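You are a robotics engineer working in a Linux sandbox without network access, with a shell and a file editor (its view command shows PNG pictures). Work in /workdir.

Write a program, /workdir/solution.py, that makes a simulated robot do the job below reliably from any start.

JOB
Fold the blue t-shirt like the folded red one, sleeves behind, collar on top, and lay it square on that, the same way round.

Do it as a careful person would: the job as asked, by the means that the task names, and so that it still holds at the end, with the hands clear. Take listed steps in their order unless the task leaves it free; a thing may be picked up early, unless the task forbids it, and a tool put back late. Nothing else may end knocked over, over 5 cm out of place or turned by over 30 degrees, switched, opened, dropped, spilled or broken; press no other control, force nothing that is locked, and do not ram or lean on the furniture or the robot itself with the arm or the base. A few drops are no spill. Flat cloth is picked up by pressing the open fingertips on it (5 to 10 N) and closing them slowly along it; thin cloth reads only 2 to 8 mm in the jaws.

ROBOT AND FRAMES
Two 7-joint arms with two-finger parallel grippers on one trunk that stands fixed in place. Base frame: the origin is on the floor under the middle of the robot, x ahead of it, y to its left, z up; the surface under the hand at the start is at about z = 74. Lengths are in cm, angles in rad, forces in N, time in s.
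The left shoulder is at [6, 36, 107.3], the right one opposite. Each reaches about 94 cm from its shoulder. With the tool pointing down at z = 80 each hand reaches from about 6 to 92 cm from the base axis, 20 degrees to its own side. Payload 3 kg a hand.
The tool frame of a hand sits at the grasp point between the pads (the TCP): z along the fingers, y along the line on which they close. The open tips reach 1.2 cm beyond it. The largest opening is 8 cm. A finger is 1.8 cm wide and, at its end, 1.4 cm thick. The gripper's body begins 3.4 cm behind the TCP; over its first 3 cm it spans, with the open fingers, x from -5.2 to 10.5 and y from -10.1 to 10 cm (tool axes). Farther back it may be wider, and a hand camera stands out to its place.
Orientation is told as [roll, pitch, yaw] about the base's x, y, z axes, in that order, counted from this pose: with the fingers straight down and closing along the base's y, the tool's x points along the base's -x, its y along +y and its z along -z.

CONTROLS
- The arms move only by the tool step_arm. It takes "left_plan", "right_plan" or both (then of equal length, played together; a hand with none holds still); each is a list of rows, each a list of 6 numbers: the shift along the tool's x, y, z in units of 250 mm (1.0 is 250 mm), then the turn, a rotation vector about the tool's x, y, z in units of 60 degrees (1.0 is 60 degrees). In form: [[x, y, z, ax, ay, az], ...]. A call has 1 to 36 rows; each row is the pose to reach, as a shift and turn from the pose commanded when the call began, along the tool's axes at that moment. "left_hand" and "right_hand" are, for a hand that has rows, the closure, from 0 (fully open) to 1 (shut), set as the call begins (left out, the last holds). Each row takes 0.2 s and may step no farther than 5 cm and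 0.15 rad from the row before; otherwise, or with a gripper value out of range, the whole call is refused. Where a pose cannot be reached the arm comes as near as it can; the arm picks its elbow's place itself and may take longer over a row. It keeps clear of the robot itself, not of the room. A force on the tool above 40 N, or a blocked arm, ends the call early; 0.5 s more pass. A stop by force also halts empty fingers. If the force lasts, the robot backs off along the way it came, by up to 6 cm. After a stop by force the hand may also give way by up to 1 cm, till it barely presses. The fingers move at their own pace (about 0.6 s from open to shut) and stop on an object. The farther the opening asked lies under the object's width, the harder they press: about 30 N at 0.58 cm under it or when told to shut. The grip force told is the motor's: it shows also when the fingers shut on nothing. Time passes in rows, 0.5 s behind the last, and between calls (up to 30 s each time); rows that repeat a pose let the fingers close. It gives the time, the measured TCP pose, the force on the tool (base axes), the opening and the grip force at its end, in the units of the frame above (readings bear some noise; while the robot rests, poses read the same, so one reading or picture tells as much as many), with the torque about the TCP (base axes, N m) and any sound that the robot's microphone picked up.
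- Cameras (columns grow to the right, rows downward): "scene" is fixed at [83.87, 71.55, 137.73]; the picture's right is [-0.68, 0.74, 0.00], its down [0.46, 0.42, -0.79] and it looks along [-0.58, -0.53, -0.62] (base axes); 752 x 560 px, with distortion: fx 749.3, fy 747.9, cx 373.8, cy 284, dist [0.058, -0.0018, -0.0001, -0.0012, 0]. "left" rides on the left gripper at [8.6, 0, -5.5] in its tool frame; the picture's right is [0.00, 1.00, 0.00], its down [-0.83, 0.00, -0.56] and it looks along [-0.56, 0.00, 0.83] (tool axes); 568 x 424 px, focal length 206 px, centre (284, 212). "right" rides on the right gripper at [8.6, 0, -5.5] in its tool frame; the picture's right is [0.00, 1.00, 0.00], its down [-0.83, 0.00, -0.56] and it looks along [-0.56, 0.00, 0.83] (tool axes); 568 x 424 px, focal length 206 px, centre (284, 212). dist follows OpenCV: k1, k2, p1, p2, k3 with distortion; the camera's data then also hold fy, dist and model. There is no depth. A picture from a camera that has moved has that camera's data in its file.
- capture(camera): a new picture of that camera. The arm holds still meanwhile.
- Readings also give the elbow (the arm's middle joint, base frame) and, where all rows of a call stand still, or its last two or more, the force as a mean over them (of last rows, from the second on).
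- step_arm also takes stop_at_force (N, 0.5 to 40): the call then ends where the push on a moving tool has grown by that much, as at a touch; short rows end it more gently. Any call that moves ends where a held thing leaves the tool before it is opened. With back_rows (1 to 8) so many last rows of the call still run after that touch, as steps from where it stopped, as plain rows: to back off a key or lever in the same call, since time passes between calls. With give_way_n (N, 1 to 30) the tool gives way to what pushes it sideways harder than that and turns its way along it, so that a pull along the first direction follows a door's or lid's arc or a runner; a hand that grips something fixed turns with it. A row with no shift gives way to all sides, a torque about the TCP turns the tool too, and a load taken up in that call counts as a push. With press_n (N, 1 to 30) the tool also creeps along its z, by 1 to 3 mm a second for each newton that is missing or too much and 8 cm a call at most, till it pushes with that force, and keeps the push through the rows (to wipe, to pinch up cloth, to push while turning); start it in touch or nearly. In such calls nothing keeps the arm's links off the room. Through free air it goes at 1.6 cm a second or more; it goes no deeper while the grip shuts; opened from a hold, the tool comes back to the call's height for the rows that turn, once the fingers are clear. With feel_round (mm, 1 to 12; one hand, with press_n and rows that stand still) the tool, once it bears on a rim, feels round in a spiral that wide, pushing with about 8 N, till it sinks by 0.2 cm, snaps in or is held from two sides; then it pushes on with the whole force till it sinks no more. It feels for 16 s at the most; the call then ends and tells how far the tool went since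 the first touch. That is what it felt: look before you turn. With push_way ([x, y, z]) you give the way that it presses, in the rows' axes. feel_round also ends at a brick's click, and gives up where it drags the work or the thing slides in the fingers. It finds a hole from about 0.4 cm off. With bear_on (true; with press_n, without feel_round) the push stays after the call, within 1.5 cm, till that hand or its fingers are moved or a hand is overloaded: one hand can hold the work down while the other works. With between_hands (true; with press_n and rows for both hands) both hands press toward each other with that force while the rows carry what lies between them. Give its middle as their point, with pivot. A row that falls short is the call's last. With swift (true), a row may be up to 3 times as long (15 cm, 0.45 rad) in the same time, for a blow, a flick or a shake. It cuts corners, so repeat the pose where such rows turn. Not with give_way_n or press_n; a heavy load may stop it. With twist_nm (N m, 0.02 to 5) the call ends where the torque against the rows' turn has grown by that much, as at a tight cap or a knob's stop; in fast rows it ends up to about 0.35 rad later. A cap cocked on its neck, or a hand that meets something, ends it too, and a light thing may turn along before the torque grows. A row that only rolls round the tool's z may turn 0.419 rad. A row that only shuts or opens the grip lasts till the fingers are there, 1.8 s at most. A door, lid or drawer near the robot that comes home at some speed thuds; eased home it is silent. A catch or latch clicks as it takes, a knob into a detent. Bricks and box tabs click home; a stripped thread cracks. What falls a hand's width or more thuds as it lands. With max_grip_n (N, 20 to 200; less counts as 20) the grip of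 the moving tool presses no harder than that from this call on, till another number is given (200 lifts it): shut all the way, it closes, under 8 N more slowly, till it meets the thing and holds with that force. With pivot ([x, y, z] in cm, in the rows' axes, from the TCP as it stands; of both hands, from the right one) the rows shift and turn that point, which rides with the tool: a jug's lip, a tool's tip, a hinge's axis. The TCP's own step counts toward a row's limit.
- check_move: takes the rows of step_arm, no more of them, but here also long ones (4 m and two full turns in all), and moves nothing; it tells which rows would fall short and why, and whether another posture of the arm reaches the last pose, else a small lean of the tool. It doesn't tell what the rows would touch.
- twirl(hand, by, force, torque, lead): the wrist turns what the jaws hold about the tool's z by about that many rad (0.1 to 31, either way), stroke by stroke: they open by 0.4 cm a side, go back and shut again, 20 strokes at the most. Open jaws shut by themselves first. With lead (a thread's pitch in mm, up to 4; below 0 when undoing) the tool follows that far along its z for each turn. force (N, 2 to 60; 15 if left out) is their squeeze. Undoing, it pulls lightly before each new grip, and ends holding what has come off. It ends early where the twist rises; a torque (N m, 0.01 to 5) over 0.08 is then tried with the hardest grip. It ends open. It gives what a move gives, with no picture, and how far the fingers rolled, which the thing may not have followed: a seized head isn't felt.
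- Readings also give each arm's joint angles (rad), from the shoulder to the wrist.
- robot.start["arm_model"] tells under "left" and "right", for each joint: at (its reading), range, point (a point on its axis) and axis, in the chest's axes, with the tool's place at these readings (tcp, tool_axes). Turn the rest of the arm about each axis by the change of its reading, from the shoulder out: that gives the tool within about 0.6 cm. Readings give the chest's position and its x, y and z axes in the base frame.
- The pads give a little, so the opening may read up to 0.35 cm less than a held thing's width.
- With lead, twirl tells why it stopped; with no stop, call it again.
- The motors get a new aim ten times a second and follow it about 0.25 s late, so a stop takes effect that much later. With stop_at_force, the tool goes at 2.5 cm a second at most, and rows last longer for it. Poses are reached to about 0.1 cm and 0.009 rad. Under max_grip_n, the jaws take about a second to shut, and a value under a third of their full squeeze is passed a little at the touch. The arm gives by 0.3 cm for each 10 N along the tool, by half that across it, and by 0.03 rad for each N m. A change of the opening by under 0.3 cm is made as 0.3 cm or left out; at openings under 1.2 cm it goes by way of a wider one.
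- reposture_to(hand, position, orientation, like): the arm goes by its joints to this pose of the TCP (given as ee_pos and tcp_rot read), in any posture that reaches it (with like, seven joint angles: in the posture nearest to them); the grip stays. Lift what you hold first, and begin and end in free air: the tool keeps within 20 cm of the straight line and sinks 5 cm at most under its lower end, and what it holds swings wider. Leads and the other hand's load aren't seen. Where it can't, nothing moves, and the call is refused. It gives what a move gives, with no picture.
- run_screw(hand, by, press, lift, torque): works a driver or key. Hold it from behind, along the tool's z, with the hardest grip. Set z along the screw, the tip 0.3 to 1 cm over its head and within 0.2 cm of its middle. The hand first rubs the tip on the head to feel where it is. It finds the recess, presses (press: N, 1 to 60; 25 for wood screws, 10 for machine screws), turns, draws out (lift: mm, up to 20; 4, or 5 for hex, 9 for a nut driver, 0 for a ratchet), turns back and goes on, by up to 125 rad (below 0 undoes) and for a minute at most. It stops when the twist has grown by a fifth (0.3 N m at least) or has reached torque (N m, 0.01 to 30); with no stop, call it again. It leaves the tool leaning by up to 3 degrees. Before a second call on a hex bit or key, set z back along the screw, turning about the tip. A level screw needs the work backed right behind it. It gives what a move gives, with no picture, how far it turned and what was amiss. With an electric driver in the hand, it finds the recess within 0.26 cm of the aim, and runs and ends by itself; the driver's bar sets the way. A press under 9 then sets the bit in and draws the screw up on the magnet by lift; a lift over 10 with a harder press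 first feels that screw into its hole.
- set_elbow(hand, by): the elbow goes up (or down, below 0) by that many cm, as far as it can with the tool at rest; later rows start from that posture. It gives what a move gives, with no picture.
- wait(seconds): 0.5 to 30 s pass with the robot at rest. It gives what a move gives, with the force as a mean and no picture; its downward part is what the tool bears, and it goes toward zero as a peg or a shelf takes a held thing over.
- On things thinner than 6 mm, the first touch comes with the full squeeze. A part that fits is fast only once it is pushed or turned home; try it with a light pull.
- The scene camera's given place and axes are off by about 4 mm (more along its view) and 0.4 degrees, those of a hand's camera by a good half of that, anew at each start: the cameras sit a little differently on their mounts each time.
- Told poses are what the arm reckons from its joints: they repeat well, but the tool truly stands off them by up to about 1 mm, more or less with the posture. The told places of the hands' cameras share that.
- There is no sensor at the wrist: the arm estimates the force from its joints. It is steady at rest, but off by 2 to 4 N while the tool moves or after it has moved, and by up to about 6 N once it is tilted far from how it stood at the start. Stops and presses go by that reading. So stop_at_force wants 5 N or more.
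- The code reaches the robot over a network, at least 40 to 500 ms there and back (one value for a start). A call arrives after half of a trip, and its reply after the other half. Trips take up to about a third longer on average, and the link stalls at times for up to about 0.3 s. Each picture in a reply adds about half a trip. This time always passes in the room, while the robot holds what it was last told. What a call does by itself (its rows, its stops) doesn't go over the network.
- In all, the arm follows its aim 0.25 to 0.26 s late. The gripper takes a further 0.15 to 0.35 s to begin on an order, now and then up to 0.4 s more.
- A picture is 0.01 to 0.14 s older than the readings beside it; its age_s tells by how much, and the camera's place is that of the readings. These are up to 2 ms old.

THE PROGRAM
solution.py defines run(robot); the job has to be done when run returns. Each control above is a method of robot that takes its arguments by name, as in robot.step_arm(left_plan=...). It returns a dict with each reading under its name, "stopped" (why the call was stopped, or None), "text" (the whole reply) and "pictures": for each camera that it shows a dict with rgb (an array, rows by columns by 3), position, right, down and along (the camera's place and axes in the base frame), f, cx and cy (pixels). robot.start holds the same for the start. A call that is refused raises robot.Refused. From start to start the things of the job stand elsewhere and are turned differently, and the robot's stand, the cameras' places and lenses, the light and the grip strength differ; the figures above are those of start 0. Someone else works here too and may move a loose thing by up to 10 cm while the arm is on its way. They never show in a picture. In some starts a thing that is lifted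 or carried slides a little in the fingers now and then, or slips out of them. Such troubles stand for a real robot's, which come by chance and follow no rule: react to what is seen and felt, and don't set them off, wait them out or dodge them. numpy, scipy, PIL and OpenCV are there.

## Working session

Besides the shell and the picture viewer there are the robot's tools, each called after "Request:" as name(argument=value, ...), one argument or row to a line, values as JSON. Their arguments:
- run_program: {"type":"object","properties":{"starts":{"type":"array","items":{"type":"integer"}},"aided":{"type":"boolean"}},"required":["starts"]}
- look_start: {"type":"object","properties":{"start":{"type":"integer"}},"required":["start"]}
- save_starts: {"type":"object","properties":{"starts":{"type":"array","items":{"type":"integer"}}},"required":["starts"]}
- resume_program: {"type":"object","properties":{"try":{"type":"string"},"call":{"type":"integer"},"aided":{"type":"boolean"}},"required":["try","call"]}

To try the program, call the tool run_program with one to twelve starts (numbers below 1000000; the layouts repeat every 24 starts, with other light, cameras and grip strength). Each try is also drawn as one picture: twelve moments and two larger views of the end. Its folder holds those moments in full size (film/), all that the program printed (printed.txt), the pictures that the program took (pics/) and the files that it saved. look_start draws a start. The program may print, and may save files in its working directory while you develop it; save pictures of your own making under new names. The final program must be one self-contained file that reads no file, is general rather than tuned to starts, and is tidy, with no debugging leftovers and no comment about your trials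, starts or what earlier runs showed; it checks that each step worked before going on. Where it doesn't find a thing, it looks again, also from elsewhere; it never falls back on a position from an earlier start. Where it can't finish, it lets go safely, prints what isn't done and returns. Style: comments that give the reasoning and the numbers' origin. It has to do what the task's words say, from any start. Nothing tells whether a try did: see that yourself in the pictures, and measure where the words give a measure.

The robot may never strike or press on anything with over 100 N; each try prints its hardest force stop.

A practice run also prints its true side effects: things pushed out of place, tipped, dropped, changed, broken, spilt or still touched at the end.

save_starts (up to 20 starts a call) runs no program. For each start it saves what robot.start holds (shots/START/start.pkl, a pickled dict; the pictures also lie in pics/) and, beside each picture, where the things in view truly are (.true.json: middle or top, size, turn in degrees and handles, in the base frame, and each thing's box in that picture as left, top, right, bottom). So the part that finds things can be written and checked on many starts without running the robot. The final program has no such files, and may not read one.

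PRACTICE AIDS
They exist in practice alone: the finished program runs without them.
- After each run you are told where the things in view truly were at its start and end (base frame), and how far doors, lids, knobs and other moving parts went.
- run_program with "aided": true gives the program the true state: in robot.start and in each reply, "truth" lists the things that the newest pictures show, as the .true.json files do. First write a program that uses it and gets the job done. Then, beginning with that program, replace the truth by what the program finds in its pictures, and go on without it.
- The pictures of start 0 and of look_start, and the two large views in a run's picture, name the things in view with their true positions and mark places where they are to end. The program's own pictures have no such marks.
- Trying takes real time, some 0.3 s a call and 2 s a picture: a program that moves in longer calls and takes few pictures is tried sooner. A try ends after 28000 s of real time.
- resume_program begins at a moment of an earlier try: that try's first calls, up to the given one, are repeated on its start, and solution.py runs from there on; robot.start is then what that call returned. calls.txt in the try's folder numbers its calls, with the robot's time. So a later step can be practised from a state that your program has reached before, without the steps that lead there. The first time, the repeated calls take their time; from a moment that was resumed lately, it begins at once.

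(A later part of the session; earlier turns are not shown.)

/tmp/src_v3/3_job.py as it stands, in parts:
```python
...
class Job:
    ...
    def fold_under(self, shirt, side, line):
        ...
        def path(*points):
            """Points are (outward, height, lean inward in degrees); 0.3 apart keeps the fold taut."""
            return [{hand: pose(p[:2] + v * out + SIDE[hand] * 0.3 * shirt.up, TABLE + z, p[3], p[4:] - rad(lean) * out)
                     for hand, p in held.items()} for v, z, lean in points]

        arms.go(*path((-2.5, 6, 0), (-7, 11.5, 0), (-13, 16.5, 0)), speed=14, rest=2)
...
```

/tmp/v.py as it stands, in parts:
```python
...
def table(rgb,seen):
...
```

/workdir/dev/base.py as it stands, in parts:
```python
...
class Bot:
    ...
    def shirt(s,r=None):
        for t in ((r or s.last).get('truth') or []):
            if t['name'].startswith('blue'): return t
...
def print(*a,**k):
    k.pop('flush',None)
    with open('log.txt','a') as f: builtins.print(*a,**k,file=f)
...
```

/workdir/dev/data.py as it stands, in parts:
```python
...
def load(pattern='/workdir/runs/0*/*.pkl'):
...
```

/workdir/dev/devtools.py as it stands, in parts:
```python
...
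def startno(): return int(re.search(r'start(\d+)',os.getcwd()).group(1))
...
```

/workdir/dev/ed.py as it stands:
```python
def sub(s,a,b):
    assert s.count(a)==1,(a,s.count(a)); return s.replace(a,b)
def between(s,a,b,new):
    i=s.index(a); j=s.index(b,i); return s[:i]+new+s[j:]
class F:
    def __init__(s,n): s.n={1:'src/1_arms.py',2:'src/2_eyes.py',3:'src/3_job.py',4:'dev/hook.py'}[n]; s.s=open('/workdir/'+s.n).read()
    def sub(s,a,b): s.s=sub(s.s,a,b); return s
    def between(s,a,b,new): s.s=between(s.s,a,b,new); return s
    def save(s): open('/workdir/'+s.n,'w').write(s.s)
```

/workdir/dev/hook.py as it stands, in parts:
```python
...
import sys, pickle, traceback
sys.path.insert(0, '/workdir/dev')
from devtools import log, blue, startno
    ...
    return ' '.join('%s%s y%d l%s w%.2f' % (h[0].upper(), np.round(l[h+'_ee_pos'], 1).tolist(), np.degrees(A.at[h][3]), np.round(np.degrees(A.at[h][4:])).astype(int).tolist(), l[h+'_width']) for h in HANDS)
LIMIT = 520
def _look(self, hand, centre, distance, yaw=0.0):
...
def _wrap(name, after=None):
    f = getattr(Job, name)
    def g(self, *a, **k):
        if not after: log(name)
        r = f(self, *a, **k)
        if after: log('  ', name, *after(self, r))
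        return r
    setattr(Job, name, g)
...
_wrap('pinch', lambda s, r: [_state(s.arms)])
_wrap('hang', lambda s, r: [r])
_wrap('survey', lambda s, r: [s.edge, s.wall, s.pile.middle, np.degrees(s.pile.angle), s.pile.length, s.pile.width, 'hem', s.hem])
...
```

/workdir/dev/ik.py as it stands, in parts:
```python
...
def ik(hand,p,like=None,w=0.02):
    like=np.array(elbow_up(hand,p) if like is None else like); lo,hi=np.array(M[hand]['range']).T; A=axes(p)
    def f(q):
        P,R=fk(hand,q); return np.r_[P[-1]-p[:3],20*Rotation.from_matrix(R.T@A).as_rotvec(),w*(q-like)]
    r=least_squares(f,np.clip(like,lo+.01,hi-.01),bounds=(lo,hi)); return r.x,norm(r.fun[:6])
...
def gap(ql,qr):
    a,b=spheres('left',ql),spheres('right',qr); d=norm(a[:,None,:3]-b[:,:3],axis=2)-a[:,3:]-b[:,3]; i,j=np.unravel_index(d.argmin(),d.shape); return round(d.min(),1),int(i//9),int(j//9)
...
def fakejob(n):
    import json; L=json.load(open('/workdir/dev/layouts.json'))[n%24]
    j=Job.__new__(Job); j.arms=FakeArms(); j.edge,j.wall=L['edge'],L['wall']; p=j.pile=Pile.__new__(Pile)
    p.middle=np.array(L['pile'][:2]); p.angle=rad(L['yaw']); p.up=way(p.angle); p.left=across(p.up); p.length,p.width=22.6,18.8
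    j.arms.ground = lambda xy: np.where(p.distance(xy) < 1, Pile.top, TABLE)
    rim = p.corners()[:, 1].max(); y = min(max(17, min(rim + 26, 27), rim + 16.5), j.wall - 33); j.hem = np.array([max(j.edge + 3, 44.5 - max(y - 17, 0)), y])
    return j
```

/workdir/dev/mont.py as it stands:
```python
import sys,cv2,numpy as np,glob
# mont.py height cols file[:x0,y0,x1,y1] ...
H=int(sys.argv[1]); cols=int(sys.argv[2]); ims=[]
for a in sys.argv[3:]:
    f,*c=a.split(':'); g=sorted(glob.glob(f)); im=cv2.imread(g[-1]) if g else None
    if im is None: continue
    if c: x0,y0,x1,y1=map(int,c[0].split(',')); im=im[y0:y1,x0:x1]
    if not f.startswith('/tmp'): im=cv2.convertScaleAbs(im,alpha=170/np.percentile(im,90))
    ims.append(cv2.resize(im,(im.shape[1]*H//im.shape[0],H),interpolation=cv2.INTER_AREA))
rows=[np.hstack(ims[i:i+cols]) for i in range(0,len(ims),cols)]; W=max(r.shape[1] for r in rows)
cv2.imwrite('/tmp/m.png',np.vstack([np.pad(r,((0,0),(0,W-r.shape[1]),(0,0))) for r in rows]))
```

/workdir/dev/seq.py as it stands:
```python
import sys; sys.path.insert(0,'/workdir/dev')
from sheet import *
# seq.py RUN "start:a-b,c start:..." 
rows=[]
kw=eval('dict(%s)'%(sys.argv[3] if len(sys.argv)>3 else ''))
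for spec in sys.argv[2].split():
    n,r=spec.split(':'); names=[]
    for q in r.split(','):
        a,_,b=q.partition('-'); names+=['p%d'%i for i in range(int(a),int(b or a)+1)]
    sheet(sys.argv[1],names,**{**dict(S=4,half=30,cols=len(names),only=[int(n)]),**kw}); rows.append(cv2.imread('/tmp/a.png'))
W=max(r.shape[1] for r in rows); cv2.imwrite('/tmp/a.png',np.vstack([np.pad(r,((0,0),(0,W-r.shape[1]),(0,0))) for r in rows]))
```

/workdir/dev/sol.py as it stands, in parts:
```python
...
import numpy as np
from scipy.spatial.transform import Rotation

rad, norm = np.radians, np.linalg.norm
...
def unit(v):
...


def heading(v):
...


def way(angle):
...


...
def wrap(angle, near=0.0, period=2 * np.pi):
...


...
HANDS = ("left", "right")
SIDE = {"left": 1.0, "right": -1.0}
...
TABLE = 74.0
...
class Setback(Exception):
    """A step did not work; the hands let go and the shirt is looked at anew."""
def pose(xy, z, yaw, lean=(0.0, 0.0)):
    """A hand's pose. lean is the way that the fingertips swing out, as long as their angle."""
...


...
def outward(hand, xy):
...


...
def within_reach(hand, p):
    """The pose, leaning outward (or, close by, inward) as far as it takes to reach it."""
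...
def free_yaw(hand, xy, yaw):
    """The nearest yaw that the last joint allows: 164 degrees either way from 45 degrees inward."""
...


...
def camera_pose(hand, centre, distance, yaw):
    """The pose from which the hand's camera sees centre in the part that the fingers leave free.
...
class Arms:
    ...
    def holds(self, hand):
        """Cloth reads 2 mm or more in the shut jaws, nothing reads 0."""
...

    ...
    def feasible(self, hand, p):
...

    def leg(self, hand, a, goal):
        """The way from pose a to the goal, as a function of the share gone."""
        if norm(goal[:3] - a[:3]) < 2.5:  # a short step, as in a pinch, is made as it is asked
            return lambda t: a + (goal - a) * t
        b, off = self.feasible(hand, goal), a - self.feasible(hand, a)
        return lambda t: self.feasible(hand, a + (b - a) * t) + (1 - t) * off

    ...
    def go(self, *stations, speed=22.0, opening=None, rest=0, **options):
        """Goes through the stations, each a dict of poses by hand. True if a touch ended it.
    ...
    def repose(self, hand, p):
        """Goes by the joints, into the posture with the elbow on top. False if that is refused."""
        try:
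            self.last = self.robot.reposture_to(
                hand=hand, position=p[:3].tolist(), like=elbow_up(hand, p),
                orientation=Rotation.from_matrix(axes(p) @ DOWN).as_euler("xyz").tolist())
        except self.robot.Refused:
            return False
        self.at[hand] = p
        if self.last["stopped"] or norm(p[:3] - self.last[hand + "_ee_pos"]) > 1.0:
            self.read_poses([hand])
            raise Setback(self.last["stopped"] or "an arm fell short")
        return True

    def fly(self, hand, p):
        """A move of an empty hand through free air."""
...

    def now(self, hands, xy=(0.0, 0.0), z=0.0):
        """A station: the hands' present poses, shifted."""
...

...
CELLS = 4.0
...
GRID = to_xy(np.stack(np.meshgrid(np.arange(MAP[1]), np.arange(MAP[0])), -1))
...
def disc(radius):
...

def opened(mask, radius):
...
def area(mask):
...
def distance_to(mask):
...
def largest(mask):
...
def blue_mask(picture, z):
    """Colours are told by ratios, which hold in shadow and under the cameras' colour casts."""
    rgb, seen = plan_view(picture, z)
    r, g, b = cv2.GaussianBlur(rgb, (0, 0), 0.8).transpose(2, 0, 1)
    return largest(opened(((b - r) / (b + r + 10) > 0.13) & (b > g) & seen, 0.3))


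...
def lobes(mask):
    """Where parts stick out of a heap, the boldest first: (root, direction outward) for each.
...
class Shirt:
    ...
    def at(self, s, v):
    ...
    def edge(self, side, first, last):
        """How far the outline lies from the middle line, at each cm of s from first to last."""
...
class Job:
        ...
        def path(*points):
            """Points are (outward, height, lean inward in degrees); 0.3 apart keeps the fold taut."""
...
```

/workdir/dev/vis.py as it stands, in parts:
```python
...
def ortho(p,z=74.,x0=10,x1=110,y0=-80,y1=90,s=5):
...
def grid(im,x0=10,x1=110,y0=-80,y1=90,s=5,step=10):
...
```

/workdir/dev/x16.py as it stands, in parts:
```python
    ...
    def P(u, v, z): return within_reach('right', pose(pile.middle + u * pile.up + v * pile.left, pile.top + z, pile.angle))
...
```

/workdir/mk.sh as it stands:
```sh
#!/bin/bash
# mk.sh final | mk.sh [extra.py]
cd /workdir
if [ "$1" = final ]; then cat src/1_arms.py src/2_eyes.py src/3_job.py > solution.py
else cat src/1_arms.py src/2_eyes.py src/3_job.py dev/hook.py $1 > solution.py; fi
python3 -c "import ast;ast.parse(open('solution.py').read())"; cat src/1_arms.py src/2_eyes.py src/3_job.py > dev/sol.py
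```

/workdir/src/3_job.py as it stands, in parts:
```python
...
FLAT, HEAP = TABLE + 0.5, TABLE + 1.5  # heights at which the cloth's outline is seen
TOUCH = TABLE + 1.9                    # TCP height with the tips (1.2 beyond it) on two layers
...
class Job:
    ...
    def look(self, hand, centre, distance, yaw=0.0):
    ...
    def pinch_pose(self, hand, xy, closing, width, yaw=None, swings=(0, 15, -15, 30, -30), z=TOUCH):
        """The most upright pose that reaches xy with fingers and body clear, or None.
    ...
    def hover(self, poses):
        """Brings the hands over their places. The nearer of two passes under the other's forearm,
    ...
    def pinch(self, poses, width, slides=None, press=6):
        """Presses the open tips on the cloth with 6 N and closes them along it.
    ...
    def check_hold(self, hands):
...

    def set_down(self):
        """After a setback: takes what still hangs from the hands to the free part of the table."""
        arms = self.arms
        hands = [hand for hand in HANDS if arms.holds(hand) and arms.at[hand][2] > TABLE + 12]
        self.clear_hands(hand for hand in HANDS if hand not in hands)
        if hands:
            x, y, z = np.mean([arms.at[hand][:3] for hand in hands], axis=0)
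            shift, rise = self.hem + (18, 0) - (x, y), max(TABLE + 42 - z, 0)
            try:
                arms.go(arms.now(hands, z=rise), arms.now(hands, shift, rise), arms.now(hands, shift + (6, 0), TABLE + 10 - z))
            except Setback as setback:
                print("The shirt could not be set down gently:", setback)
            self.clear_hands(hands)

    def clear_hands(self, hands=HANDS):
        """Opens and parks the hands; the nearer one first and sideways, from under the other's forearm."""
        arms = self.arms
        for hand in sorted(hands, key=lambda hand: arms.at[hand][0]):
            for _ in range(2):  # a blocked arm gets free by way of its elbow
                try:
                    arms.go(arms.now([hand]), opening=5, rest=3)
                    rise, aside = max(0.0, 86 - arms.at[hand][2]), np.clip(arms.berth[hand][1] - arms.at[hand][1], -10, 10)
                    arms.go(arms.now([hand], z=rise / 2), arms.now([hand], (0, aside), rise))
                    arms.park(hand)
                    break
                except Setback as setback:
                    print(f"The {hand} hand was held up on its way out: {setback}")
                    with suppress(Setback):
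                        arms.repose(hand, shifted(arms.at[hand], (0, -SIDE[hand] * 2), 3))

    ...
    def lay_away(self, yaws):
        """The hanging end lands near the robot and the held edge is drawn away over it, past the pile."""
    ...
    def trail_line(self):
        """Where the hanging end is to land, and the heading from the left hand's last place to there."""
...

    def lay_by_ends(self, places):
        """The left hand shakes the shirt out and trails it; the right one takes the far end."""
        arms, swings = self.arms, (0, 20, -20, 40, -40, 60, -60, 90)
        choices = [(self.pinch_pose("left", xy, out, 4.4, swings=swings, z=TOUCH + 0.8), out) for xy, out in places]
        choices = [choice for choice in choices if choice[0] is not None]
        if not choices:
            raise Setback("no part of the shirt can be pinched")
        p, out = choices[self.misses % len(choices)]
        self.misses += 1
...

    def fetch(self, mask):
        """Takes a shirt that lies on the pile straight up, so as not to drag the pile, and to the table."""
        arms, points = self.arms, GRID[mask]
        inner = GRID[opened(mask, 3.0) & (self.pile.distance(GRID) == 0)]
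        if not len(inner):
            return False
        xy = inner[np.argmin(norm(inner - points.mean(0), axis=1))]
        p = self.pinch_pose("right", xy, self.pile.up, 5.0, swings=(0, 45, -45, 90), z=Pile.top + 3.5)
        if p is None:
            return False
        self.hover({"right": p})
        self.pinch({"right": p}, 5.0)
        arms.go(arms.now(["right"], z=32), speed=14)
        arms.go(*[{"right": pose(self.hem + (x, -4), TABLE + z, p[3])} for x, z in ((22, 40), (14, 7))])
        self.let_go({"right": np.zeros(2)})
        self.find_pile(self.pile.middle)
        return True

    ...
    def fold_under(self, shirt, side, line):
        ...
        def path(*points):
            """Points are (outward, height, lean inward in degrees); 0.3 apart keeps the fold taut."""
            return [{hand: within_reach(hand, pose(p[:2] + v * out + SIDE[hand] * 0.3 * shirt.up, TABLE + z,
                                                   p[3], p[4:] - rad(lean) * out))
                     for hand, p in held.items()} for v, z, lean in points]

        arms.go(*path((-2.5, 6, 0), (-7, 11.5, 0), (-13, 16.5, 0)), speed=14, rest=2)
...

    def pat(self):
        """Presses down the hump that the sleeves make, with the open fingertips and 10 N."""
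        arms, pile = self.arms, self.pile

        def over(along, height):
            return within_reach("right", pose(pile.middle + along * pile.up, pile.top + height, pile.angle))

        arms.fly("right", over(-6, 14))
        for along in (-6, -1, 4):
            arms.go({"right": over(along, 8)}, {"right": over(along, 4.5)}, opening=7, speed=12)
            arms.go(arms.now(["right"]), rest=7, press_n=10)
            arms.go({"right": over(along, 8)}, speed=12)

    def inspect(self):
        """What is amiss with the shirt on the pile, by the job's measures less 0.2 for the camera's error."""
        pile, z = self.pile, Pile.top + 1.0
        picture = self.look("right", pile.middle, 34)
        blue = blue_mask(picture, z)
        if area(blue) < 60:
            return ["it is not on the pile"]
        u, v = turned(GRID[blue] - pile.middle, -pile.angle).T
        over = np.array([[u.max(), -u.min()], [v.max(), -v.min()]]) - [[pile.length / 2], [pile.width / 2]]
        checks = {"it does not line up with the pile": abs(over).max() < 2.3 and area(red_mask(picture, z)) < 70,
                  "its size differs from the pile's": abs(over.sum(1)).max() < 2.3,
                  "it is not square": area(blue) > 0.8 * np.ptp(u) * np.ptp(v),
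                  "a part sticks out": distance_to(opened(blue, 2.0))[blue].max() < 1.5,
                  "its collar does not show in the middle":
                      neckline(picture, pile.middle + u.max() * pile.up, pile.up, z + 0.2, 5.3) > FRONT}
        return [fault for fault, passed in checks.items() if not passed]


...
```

```bash
cd /workdir && cut -c1-270 runs/056_start71/log.txt | sed -n '3,60p' | grep -v "^  File\|^    "
```

```text
   survey 45.0 58.75 [78.5, -26.6] 2.86 22.49 18.62 hem [48.0, 17.0]
p3 left t 22.8 top 81.1 own [[67.6, 9.7, 74.2], [71.1, 14.7, 74.2], [67.9, 17.7, 75.0], [72.0, 4.6, 74.1]] neck [78.6, 11.7, 75.5]
   fit [63.8, 43.2] 91.23 area 289.31 stray 0.62 hem/col/sides/sh [0.3, 0.0, 0.0, 0.8, 0.0, 0.0]
p4 left t 25.2 top 81.1 own [[67.6, 9.7, 74.2], [71.1, 14.7, 74.2], [67.9, 17.7, 75.0], [72.0, 4.6, 74.1]] neck [78.6, 11.7, 75.5]
lay_by_ends
   pinch L[73.6, 20.7, 76.3] y-1 l[0, 0] w0.76 R[42.0, -36.0, 106.0] y0 l[0, 0] w8.02
trail_line
p5 right t 57.6 top 85.7 own [[59.3, 9.6, 74.2], [55.6, 8.0, 75.4], [50.7, 12.6, 77.6], [50.0, 10.5, 74.1]] neck [30.3, 13.4, 71.9]
   REFUSED right [57.0, 9.5, 87.4] [61.0, 0.0, 0.0] L[38.3, 18.0, 84.8] y-179 l[-7, 4] w0.65 R[66.9, 1.9, 106.8] y29 l[-5, -3] w8.02
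   pinch L[38.3, 18.0, 84.8] y-179 l[-7, 4] w0.65 R[57.0, 9.7, 76.1] y61 l[0, 0] w0.68
SETBACK an arm fell short ['lay_by_ends', 'lay_away', 'hang', 'go']
   at L[38.7, 18.2, 85.4] y-178 l[-7, 4] w0.65 R[57.0, 9.1, 78.7] y61 l[0, 0] w0.61 elbow [13.31, 32.12, 138.87] F [1.5, -0.6, -0.9] [-0.5, 2.0, -1.4]
set_down
p6 left t 94.7 top 5.4 own [[23.8, 38.2, 0.8], [23.4, 27.4, 2.2], [39.5, -2.3, 1.3], [35.3, 30.0, 3.0]] neck [47.5, 8.7, 2.5]
p7 left t 96.9 top 5.4 own [[23.8, 38.2, 0.8], [23.4, 27.4, 2.2], [39.5, -2.3, 1.3], [35.3, 30.0, 3.0]] neck [47.5, 8.7, 2.5]
p8 right t 105.0 top 5.4 own [[23.8, 38.2, 0.8], [23.4, 27.4, 2.2], [39.5, -2.3, 1.3], [35.3, 30.0, 3.0]] neck [47.5, 8.7, 2.5]
p9 left t 112.8 top 5.4 own [[23.8, 38.2, 0.8], [23.4, 27.4, 2.2], [39.5, -2.3, 1.3], [35.3, 30.0, 3.0]] neck [47.5, 8.7, 2.5]
SETBACK the blue shirt was not found ['<module>', 'run', 'run', 'spread', 'find_shirt', 'search']
set_down
p10 left t 127.1 top 5.4 own [[23.8, 38.2, 0.8], [23.4, 27.4, 2.2], [39.5, -2.3, 1.3], [35.3, 30.0, 3.0]] neck [47.5, 8.7, 2.5]
p11 left t 129.5 top 5.4 own [[23.8, 38.2, 0.8], [23.4, 27.4, 2.2], [39.5, -2.3, 1.3], [35.3, 30.0, 3.0]] neck [47.5, 8.7, 2.5]
p12 right t 137.4 top 5.4 own [[23.8, 38.2, 0.8], [23.4, 27.4, 2.2], [39.5, -2.3, 1.3], [35.3, 30.0, 3.0]] neck [47.5, 8.7, 2.5]
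p13 left t 145.3 top 5.4 own [[23.8, 38.2, 0.8], [23.4, 27.4, 2.2], [39.5, -2.3, 1.3], [35.3, 30.0, 3.0]] neck [47.5, 8.7, 2.5]
SETBACK the blue shirt was not found ['<module>', 'run', 'run', 'spread', 'find_shirt', 'search']
set_down
p14 left t 159.6 top 5.4 own [[23.8, 38.2, 0.8], [23.4, 27.4, 2.2], [39.5, -2.3, 1.3], [35.3, 30.0, 3.0]] neck [47.5, 8.7, 2.5]
p15 left t 161.8 top 5.4 own [[23.8, 38.2, 0.8], [23.4, 27.4, 2.2], [39.5, -2.3, 1.3], [35.3, 30.0, 3.0]] neck [47.5, 8.7, 2.5]
p16 right t 169.6 top 5.4 own [[23.8, 38.2, 0.8], [23.4, 27.4, 2.2], [39.5, -2.3, 1.3], [35.3, 30.0, 3.0]] neck [47.5, 8.7, 2.5]
p17 left t 177.6 top 5.4 own [[23.8, 38.2, 0.8], [23.4, 27.4, 2.2], [39.5, -2.3, 1.3], [35.3, 30.0, 3.0]] neck [47.5, 8.7, 2.5]
SETBACK the blue shirt was not found ['<module>', 'run', 'run', 'spread', 'find_shirt', 'search']
set_down
p18 left t 191.9 top 5.4 own [[23.8, 38.2, 0.8], [23.4, 27.4, 2.2], [39.5, -2.3, 1.3], [35.3, 30.0, 3.0]] neck [47.5, 8.7, 2.5]
p19 left t 194.1 top 5.4 own [[23.8, 38.2, 0.8], [23.4, 27.4, 2.2], [39.5, -2.3, 1.3], [35.3, 30.0, 3.0]] neck [47.5, 8.7, 2.5]
p20 right t 202.0 top 5.4 own [[23.8, 38.2, 0.8], [23.4, 27.4, 2.2], [39.5, -2.3, 1.3], [35.3, 30.0, 3.0]] neck [47.5, 8.7, 2.5]
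p21 left t 210.0 top 5.4 own [[23.8, 38.2, 0.8], [23.4, 27.4, 2.2], [39.5, -2.3, 1.3], [35.3, 30.0, 3.0]] neck [47.5, 8.7, 2.5]
SETBACK the blue shirt was not found ['<module>', 'run', 'run', 'spread', 'find_shirt', 'search']
set_down
p22 left t 224.6 top 5.4 own [[23.8, 38.2, 0.8], [23.4, 27.4, 2.2], [39.5, -2.3, 1.3], [35.3, 30.0, 3.0]] neck [47.5, 8.7, 2.5]
p23 left t 226.8 top 5.4 own [[23.8, 38.2, 0.8], [23.4, 27.4, 2.2], [39.5, -2.3, 1.3], [35.3, 30.0, 3.0]] neck [47.5, 8.7, 2.5]
p24 right t 234.8 top 5.4 own [[23.8, 38.2, 0.8], [23.4, 27.4, 2.2], [39.5, -2.3, 1.3], [35.3, 30.0, 3.0]] neck [47.5, 8.7, 2.5]
p25 left t 242.6 top 5.4 own [[23.8, 38.2, 0.8], [23.4, 27.4, 2.2], [39.5, -2.3, 1.3], [35.3, 30.0, 3.0]] neck [47.5, 8.7, 2.5]
SETBACK the blue shirt was not found ['<module>', 'run', 'run', 'spread', 'find_shirt', 'search']
set_down
p26 left t 257.0 top 5.4 own [[23.8, 38.2, 0.8], [23.4, 27.4, 2.2], [39.5, -2.3, 1.3], [35.3, 30.0, 3.0]] neck [47.5, 8.7, 2.5]
p27 left t 259.2 top 5.4 own [[23.8, 38.2, 0.8], [23.4, 27.4, 2.2], [39.5, -2.3, 1.3], [35.3, 30.0, 3.0]] neck [47.5, 8.7, 2.5]
p28 right t 267.1 top 5.4 own [[23.8, 38.2, 0.8], [23.4, 27.4, 2.2], [39.5, -2.3, 1.3], [35.3, 30.0, 3.0]] neck [47.5, 8.7, 2.5]
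p29 left t 275.0 top 5.4 own [[23.8, 38.2, 0.8], [23.4, 27.4, 2.2], [39.5, -2.3, 1.3], [35.3, 30.0, 3.0]] neck [47.5, 8.7, 2.5]
SETBACK the blue shirt was not found ['<module>', 'run', 'run', 'spread', 'find_shirt', 'search']
set_down
p30 left t 289.5 top 5.4 own [[23.8, 38.2, 0.8], [23.4, 27.4, 2.2], [39.5, -2.3, 1.3], [35.3, 30.0, 3.0]] neck [47.5, 8.7, 2.5]
p31 left t 291.8 top 5.4 own [[23.8, 38.2, 0.8], [23.4, 27.4, 2.2], [39.5, -2.3, 1.3], [35.3, 30.0, 3.0]] neck [47.5, 8.7, 2.5]
p32 right t 299.6 top 5.4 own [[23.8, 38.2, 0.8], [23.4, 27.4, 2.2], [39.5, -2.3, 1.3], [35.3, 30.0, 3.0]] neck [47.5, 8.7, 2.5]
p33 left t 307.5 top 5.4 own [[23.8, 38.2, 0.8], [23.4, 27.4, 2.2], [39.5, -2.3, 1.3], [35.3, 30.0, 3.0]] neck [47.5, 8.7, 2.5]
SETBACK the blue shirt was not found ['<module>', 'run', 'run', 'spread', 'find_shirt', 'search']
set_down
p34 left t 321.9 top 5.4 own [[23.8, 38.2, 0.8], [23.4, 27.4, 2.2], [39.5, -2.3, 1.3], [35.3, 30.0, 3.0]] neck [47.5, 8.7, 2.5]
p35 left t 324.1 top 5.4 own [[23.8, 38.2, 0.8], [23.4, 27.4, 2.2], [39.5, -2.3, 1.3], [35.3, 30.0, 3.0]] neck [47.5, 8.7, 2.5]
p36 right t 332.2 top 5.4 own [[23.8, 38.2, 0.8], [23.4, 27.4, 2.2], [39.5, -2.3, 1.3], [35.3, 30.0, 3.0]] neck [47.5, 8.7, 2.5]
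```

```bash
cd /workdir && cat > /tmp/t.py <<'E'
import sys,glob,pickle,re; sys.path.insert(0,'/workdir/dev')
from vis import *
import sol
from sol import *
ims=[]; S=9; half=17
for d in ['056_start71','053_start36','056_start56','056_start57','056_start51','056_start53','053_start47','055_start41']:
    p=pickle.load(open(f'runs/{d}/p4.pkl','rb'))
    for k in('position','along','right','down'): p[k]=np.asarray(p[k],float)
    m=blue_mask(p,75.5); c=np.round(GRID[m].mean(0)); kw=dict(x0=c[0]-half,x1=c[0]+half,y0=c[1]-half,y1=c[1]+half,s=S)
    im=ortho(p,75.5,**kw); im=grid(np.clip(im*170/np.percentile(im[im.sum(2)>0],80),0,255).astype(np.uint8),**kw)
    px=lambda P:(int((kw['y1']-P[1])*S),int((kw['x1']-P[0])*S))
    off, middle = distance_to(opened(m, 3.5)), GRID[m].mean(0)
    count, labels = cv2.connectedComponents((m & (off > 0.3)).astype(np.uint8)); sc=[]
    for label in range(1, count):
        part, root = GRID[labels == label], GRID[(labels == label) & (off < 0.75)]
        if len(root): sc.append((round(len(part)/16*norm(part.mean(0) - middle) ** 2),round(len(part)/16,1),round(float(off[labels==label].max()),1),root.mean(0).round(0).tolist()))
    print(d,sorted(sc,reverse=True)[:3])
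    for i,(r,o) in enumerate(lobes(m)[:3]): cv2.circle(im,px(r),4,(255,255,0),-1); cv2.putText(im,str(i),px(r),0,.7,(255,0,0),2)
    cv2.putText(im,d,(30,im.shape[0]-6),0,.6,(255,255,255),2); ims.append(im)
cv2.imwrite('/tmp/a.png',np.vstack([np.hstack(ims[i:i+4]) for i in range(0,len(ims),4)])[...,::-1])
E
python3 /tmp/t.py; ls runs/056_start71/film | head -3; python3 dev/mont.py 380 3 runs/056_start71/pics/*right*.png 2>&1 | tail -1; ls runs/056_start71/pics | head -12
```

```text
056_start71 [(1145, 12.2, 1.8, [75.0, 21.0]), (182, 1.8, 1.2, [70.0, 2.0]), (80, 1.2, 1.2, [81.0, 14.0])]
053_start36 [(161, 1.6, 1.1, [66.0, -14.0]), (73, 0.6, 0.5, [70.0, 7.0]), (70, 1.1, 1.2, [73.0, 1.0])]
056_start56 [(211, 2.0, 1.3, [72.0, 8.0]), (127, 1.8, 1.4, [75.0, 24.0]), (58, 0.4, 0.5, [70.0, 30.0])]
056_start57 [(216, 2.1, 1.3, [63.0, -6.0]), (115, 1.7, 1.3, [73.0, 6.0]), (56, 0.4, 0.5, [72.0, 13.0])]
056_start51 [(232, 2.3, 1.4, [67.0, -8.0]), (126, 1.0, 0.8, [62.0, 12.0]), (119, 1.7, 1.3, [68.0, 8.0])]
056_start53 [(151, 1.4, 1.1, [71.0, -0.0]), (111, 1.6, 1.3, [76.0, 15.0]), (63, 0.5, 0.5, [79.0, 4.0])]
053_start47 [(156, 1.4, 1.1, [70.0, 1.0]), (75, 1.1, 1.1, [81.0, 14.0]), (51, 0.4, 0.5, [79.0, 21.0])]
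055_start41 [(316, 3.3, 1.9, [60.0, -12.0]), (152, 2.2, 1.6, [62.0, 4.0]), (144, 1.2, 0.8, [57.0, 8.0])]
00_0s.png
01_28s.png
02_54s.png
000_left.json
000_left.png
000_right.json
000_right.png
000_scene.json
000_scene.png
005_left.json
005_left.png
009_right.json
009_right.png
013_left.json
013_left.png
```

View /tmp/a.png

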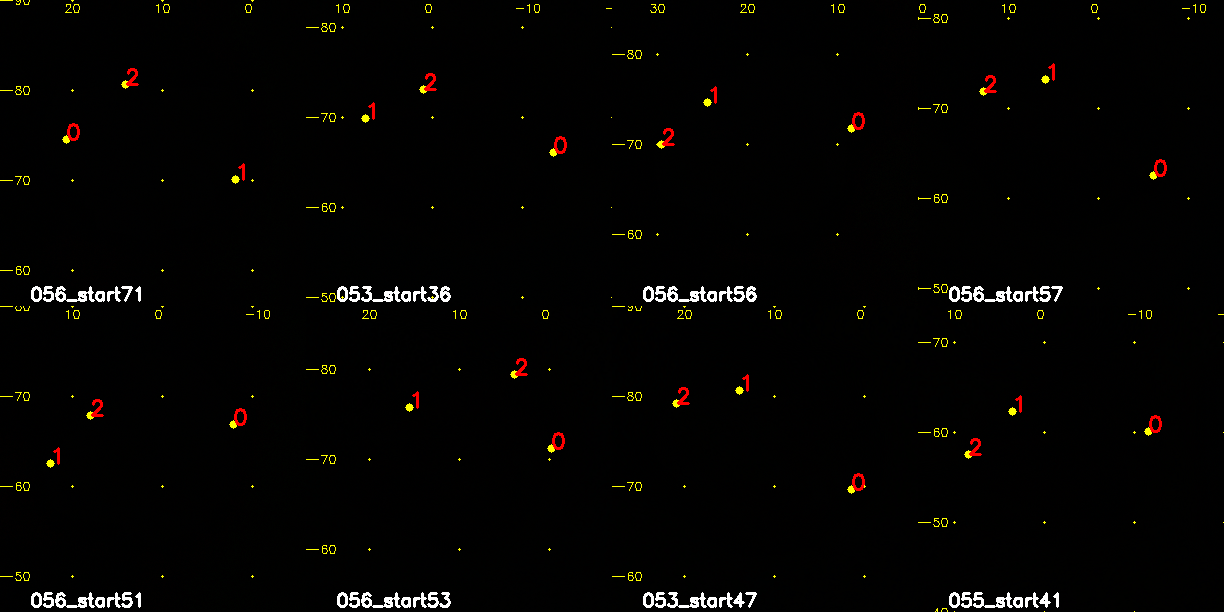

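```bash
cd /workdir && sed -i 's/np.clip(im\*170/np.clip(im*170.0/' /tmp/t.py && python3 /tmp/t.py >/dev/null; python3 dev/mont.py 380 3 runs/056_start71/film/02_* runs/056_start71/pics/0{2,3}?_right.png | tail -1; head -8 runs/053_start36/log.txt | cut -c1-200
```

```text
p1 left t 5.5 top 81.1 own [[61.9, -6.2, 74.2], [64.1, -0.5, 74.2], [60.3, 1.6, 75.0], [67.4, -10.1, 74.1]] neck [72.1, -1.5, 75.5]
p2 right t 11.7 top 81.1 own [[61.9, -6.2, 74.2], [64.1, -0.5, 74.2], [60.3, 1.6, 75.0], [67.4, -10.1, 74.1]] neck [72.1, -1.5, 75.5]
   survey 39.5 53.5 [74.4, -28.1] -20.77 22.63 18.83 hem [44.5, 16.0]
p3 left t 18.3 top 81.1 own [[61.9, -6.2, 74.2], [64.1, -0.5, 74.2], [60.3, 1.6, 75.0], [67.4, -10.1, 74.1]] neck [72.1, -1.5, 75.5]
   fit [67.4, 12.6] 42.87 area 286.19 stray 0.38 hem/col/sides/sh [0.0, 0.0, 0.0, 0.0, 0.0, 0.9]
p4 left t 19.7 top 81.1 own [[61.9, -6.2, 74.2], [64.1, -0.5, 74.2], [60.3, 1.6, 75.0], [67.4, -10.1, 74.1]] neck [72.1, -1.5, 75.5]
lay_by_ends
   pinch L[68.9, 7.7, 76.1] y-9 l[0, 0] w0.30 R[42.0, -36.0, 106.0] y0 l[0, 0] w8.02
```

View /tmp/a.png

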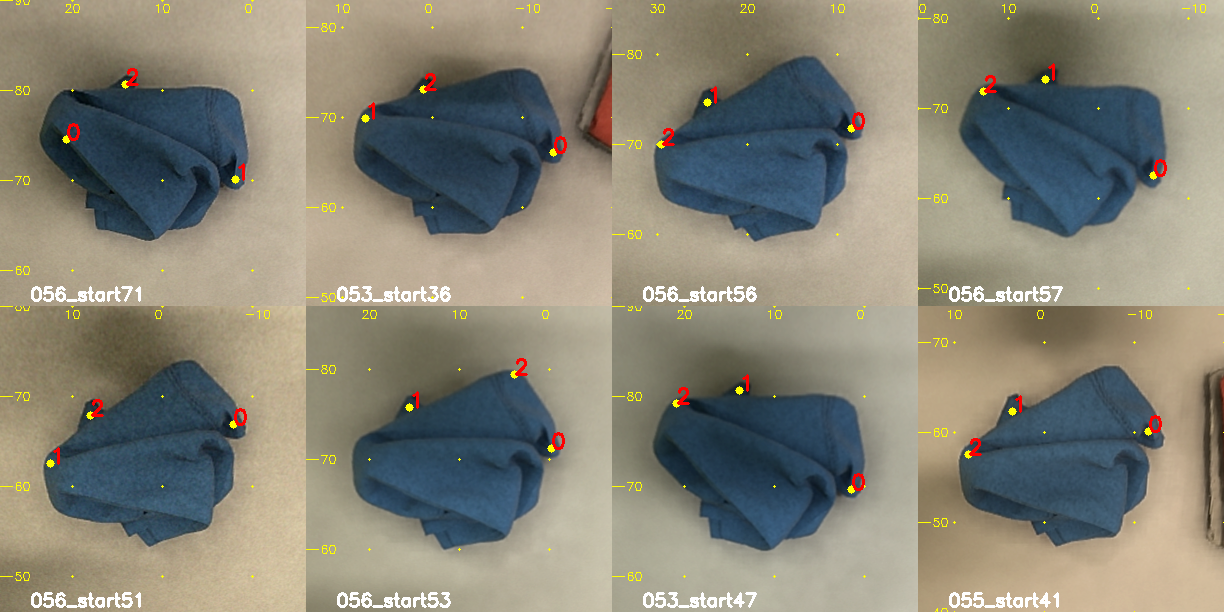

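View /tmp/m.png

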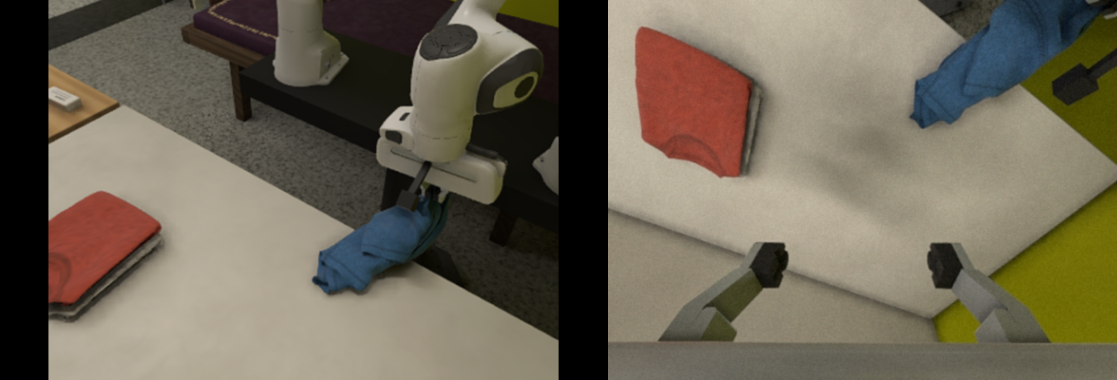

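```bash
cd /workdir && grep -A2 SETBACK runs/056_start48/log.txt | cut -c1-250; sed -n 3p runs/056_start48/log.txt; cat > /tmp/t2.py <<'E'
import sys,glob,pickle,re; sys.path.insert(0,'/workdir/dev')
from sol import *
from scipy.ndimage import binary_fill_holes
bad={0:0,1:0,2:0}; n=0
for f in sorted(glob.glob('runs/0[345]*/p4.pkl')):
    p=pickle.load(open(f,'rb'))
    t=[t for t in p.get('truth') or [] if t['name'].startswith('blue')]
    if not t or t[0]['top_z']!=81.1 or 'dist' in p: continue
    for k in('position','along','right','down'): p[k]=np.asarray(p[k],float)
    m=blue_mask(p,75.5)
    if not 250<area(m)<330 or p['position'][2]>112: continue
    n+=1; s=np.array(t[0]['own_corners'][3][:2]); out=[]
    for k,mm in enumerate((m,binary_fill_holes(m),binary_fill_holes(cv2.morphologyEx(m.astype(np.uint8),cv2.MORPH_CLOSE,disc(.5))>0))):
        d=norm(lobes(mm)[0][0]-s); out.append(round(float(d),1)); bad[k]+=d>6
    if max(out)>6: print(f,out,area(binary_fill_holes(m))-area(m))
print(n,bad)
E
python3 /tmp/t2.py; python3 dev/seq.py 056 "57:6-12,15" "S=3.4,half=34"
```

```text
SETBACK an arm fell short ['lay_by_hem', 'lay_toward', 'let_go', 'go']
   at L[35.0, 42.2, 76.6] y-134 l[14, 0] w3.97 R[34.6, 12.8, 76.6] y135 l[15, 0] w4.05 elbow [22.6, 48.8, 132.28] F [0.3, -0.6, 0.9] [0.2, 0.6, -0.3]
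set_down
   survey 30.0 84.5 [63.1, -2.5] 27.98 22.29 18.66 hem [34.1, 27.4]
runs/041_start11/p4.pkl [3.2, 3.2, 12.8] 0.0
runs/041_start19/p4.pkl [3.3, 3.3, 13.0] 0.0
runs/041_start2/p4.pkl [2.6, 2.6, 13.2] 0.0
runs/048_start0/p4.pkl [2.7, 2.7, 13.0] 0.0
runs/048_start1/p4.pkl [3.0, 3.0, 12.8] 0.0
runs/048_start14/p4.pkl [3.5, 3.5, 13.0] 0.0
runs/048_start21/p4.pkl [3.1, 3.1, 7.4] 0.0
runs/048_start5/p4.pkl [3.3, 3.3, 17.5] 0.0625
runs/050_start1/p4.pkl [2.8, 2.8, 12.8] 0.0
runs/050_start11/p4.pkl [3.2, 3.2, 12.8] 0.0
runs/050_start24/p4.pkl [3.6, 3.6, 12.6] 0.0
runs/050_start3/p4.pkl [3.7, 3.7, 12.7] 0.0
runs/053_start29/p4.pkl [3.3, 3.3, 18.1] 0.0
runs/053_start31/p4.pkl [17.6, 17.6, 17.6] 0.0
runs/053_start33/p4.pkl [3.7, 3.7, 12.8] 0.0
runs/055_start30/p4.pkl [2.9, 2.9, 13.2] 0.0
runs/055_start32/p4.pkl [3.5, 3.5, 12.6] 0.0
runs/055_start39/p4.pkl [3.6, 3.6, 12.6] 0.0
runs/055_start40/p4.pkl [3.1, 3.1, 13.0] 0.0
runs/055_start46/p4.pkl [3.4, 3.4, 12.7] 0.0
runs/055_start68/p4.pkl [3.6, 3.6, 17.4] 0.0
runs/056_start138/p4.pkl [3.6, 3.6, 17.3] 0.0
runs/056_start50/p4.pkl [2.9, 2.9, 13.0] 0.0
runs/056_start65/p4.pkl [3.1, 3.1, 12.8] 0.0
runs/056_start71/p4.pkl [16.3, 3.4, 3.6] 0.375
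72 {0: np.int64(2), 1: np.int64(1), 2: np.int64(24)}
```

View /tmp/a.png

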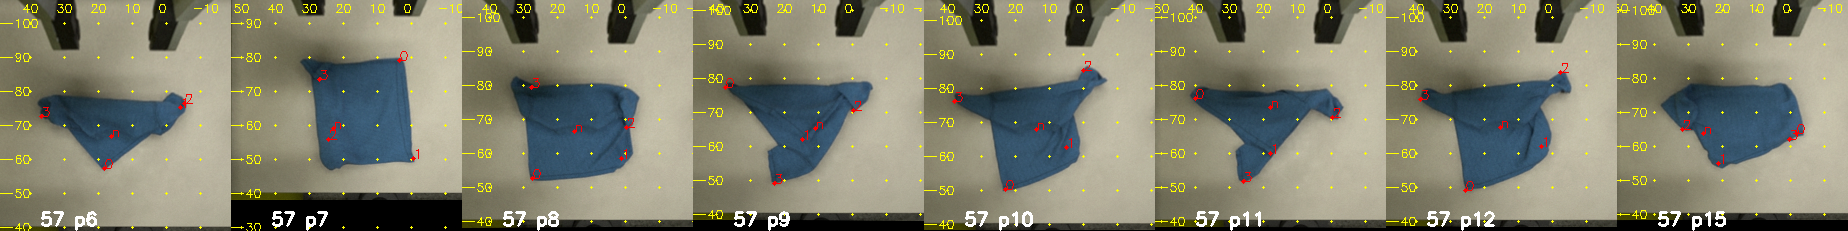

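```bash
cd /workdir && cp -r src /tmp/src_v4 && python3 - <<'E'
import sys; sys.path.insert(0,'dev')
from ed import *
f=F(1)
f.sub('''        if norm(goal[:3] - a[:3]) < 2.5:  # a short step, as in a pinch, is made as it is asked
            return lambda t: a + (goal - a) * t
''','''        if norm(goal[:3] - a[:3]) < 2.5:  # a short step, as in a pinch, keeps the height that is asked
            return lambda t: within_reach(hand, a + (goal - a) * t)
''')
f.sub("from scipy.spatial","from scipy.ndimage import binary_fill_holes\nfrom scipy.spatial")
f.save()
f=F(2)
f.sub('''    """Colours are told by ratios, which hold in shadow and under the cameras' colour casts."""''','''    """Colours are told by ratios, which hold under any light but in the deepest creases."""''')
f.sub("return largest(opened(((b - r) / (b + r + 10) > 0.13) & (b > g) & seen, 0.3))","return binary_fill_holes(largest(opened(((b - r) / (b + r + 10) > 0.13) & (b > g) & seen, 0.3)))")
f.save()
f=F(3)
f.sub('''            return [{hand: within_reach(hand, pose(p[:2] + v * out + SIDE[hand] * 0.3 * shirt.up, TABLE + z,
                                                   p[3], p[4:] - rad(lean) * out))
                     for hand, p in held.items()} for v, z, lean in points]
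''','''            return [{hand: pose(p[:2] + v * out + SIDE[hand] * 0.3 * shirt.up, TABLE + z, p[3], p[4:] - rad(lean) * out)
                     for hand, p in held.items()} for v, z, lean in points]
''')
f.between('''    def set_down(self):''','''    def clear_hands(''','''    def set_down(self):
        """After a setback: takes what still hangs from the hands to the free part of the table."""
        arms = self.arms
        hands = [hand for hand in HANDS if arms.holds(hand) and arms.at[hand][2] > TABLE + 9]
        self.clear_hands(hand for hand in HANDS if hand not in hands)
        if hands:
            x, y, z = np.mean([arms.at[hand][:3] for hand in hands], axis=0)
            shift, rise = self.hem + (14, 0) - (x, y), max(TABLE + 42 - z, 0)
            try:
                arms.go(arms.now(hands, (max(shift[0], 0), 0), rise), arms.now(hands, shift, rise),
                        arms.now(hands, shift + (12, 0), TABLE + 8 - z))
            except Setback as setback:
                print("The shirt could not be set down gently:", setback)
            self.clear_hands(hands)

''')
f.between('''    def lay_by_ends(self, places):''','''    def fetch(''','''    def trailed_tip(self, end, line):
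        """A place 2 inside the far end of the shirt that the left hand trails."""
        picture = self.look("right", end - 4 * way(line), 40, heading(outward("right", end)))
        points = GRID[blue_mask(picture, FLAT)]
        if len(points) < 60 * CELLS ** 2:
            raise Setback("the trailed shirt was not seen")
        tip = points[np.argmax(points @ way(line - rad(25)))]
        return tip + 2 * unit(points[norm(points - tip, axis=1) < 5].mean(0) - tip)

    def lay_by_ends(self, places):
        """The left hand shakes the shirt out and trails it; the right one takes the far end."""
        arms, swings = self.arms, (0, 20, -20, 40, -40, 60, -60, 90)
        choices = [(self.pinch_pose("left", xy, out, 4.4, swings=swings, z=TOUCH + 0.8), out) for xy, out in places]
        choices = [choice for choice in choices if choice[0] is not None]
        if not choices:
            raise Setback("no part of the shirt can be pinched")
        p, out = choices[self.misses % len(choices)]
        self.misses += 1
        self.hover({"left": p})
        self.pinch({"left": p}, 4.4)
        self.lays = self.misses = 0
        end, line = self.trail_line()
        # Of the two like yaws, the one with the camera's housing out of the right hand's way.
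        yaw = free_yaw("left", end - 18 * way(line), wrap(p[3] + line - rad(60) - heading(out), line, np.pi))

        def trail(*path):
            return [{"left": pose(end + r * way(line), TABLE + z, yaw)} for r, z in path]

        arms.go(arms.now(["left"], z=16), *trail((-4, 54)))
        arms.go(*trail((-4, 44), (-4, 56), (-4, 44), (-4, 56)), speed=62, rest=3)
        arms.go(*trail((0, 48), (10, 47), (6, 40), (-10, 24), (-26, 13)), speed=20)
        self.check_hold(["left"])
        # By a corner the shirt trails 30 or more. A shorter bundle must not come near the table's edge.
        if norm(self.trailed_tip(end, line) - arms.at["left"][:2]) < 25:
            raise Setback("the shirt hangs by its middle")
        arms.go(*trail((-37, 11)), speed=20)
        for _ in range(4):
            self.check_hold(["left"])
            p = self.pinch_pose("right", self.trailed_tip(end, line), way(line), 4.4, swings=swings, z=TOUCH + 0.5)
            if p is not None:
                break
            arms.go(arms.now(["left"], z=9))  # this draws the far end nearer
        else:
            raise Setback("the shirt's end is out of reach")
        self.hover({"right": p})
        self.pinch({"right": p}, 4.4)
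        self.lay_away({"left": rad(-50), "right": rad(30)})

''')
f.between('''    def pat(self):''','''    def inspect(''','''    def pat(self):
        """Presses the air out of the folded shirt, with the open fingertips and 10 N, every 4 or so."""
        arms, pile = self.arms, self.pile

        def over(along, aside, height):
            return {"right": pose(pile.middle + along * pile.up + aside * pile.left, pile.top + height, pile.angle)}

        arms.fly("right", over(-8.5, 0, 14)["right"])
        for along in (-8.5, -4.5, -0.5, 3.5):
            for aside in (-2.2, 2.2):
                arms.go(over(along, aside, 7.5), over(along, aside, 4.2), opening=7.5, speed=12)
                arms.go(arms.now(["right"]), rest=7, press_n=10)
                arms.go(over(along, aside, 7.5), speed=12)

''')
f.save()
h=F(4)
h.sub("_wrap('hang',","_wrap('trailed_tip', lambda s, r: [r, 'dist', norm(r - s.arms.at['left'][:2])])\n_wrap('hang',")
h.sub("LIMIT = 520","LIMIT = 560")
h.save()
E
cat > dev/x17.py <<'E'
# force the wrong lobe first on some starts; force a slip-like release at chosen moments
_lobes = lobes
_k = [0]
def lobes(mask):
    r = _lobes(mask); _k[0] += 1
    if _k[0] == 1 and startno() in (95, 80, 60):
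        P = GRID[mask]; tip = P[np.argmax(P[:, 1])] - (0, 3); return [(tip, way(rad(80)))] + r
    return r
E
./mk.sh dev/x17.py; python3 - <<'E'
import sys; sys.path.insert(0,'/workdir/dev')
from ik import *
for line in (-32,-20,-125):
    print(line,[round(np.degrees(wrap(rad(t + line - 60 - o), rad(line), np.pi))) for t,o in ((22,-67),(-1,80),(-51,-141),(40,-67),(0,-67))])
E
```

```text
-32 [-3, 7, -2, 15, -25]
-20 [9, 19, 10, 27, -13]
-125 [-96, -86, -95, -78, -118]
```

```bash
cd /workdir && python3 - <<'E'
import sys; sys.path.insert(0,'/workdir/dev')
from ik import *
for n in (0,1,2,3,8,16,19,23):
    j=fakejob(n); end,line=j.trail_line(); out=[]
    for back,d in ((4,40),(0,40),(-3,42)):
      R=j.arms.feasible('right',camera_pose('right',end-back*way(line),d,heading(outward('right',end))))
      o=[]
      for r,z in ((-26,13),(-37,11),(-37,20)):
        L=j.arms.feasible('left',pose(end+r*way(line),TABLE+z,line+rad(30)))
        o.append(float(gap(ik('left',L)[0],ik('right',R)[0])[0]))
      out.append(o)
    print(n,end.round(),round(np.degrees(line)),out)
E
```

```text
0 [45. 18.] -125 [[2.4, 8.2, 9.9], [3.6, 9.2, 10.1], [4.9, 10.4, 11.1]]
1 [69. -3.] -32 [[9.7, 16.8, 17.8], [12.6, 19.9, 20.2], [15.4, 22.8, 22.2]]
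2 [73.  4.] -26 [[7.1, 14.3, 15.8], [10.2, 17.5, 19.0], [12.1, 19.5, 20.9]]
3 [69. -3.] -32 [[9.7, 16.8, 17.8], [12.6, 19.9, 20.2], [15.4, 22.8, 22.2]]
8 [72.  2.] -27 [[8.0, 15.2, 16.7], [11.0, 18.3, 19.3], [12.9, 20.3, 21.5]]
16 [71.  0.] -29 [[8.9, 16.0, 17.2], [11.8, 19.1, 19.6], [13.7, 21.1, 21.8]]
19 [69. -3.] -32 [[9.7, 16.8, 17.8], [12.6, 19.9, 20.2], [15.4, 22.8, 22.2]]
23 [71.  0.] -29 [[8.9, 16.0, 17.2], [11.8, 19.1, 19.6], [13.7, 21.1, 21.8]]
```

```bash
cd /workdir && python3 - <<'E'
import sys; sys.path.insert(0,'dev')
from ed import *
F(3).sub('self.look("right", end - 4 * way(line), 40,','self.look("right", end, 40,').save()
E
./mk.sh dev/x17.py
```

```text
(no output)
```

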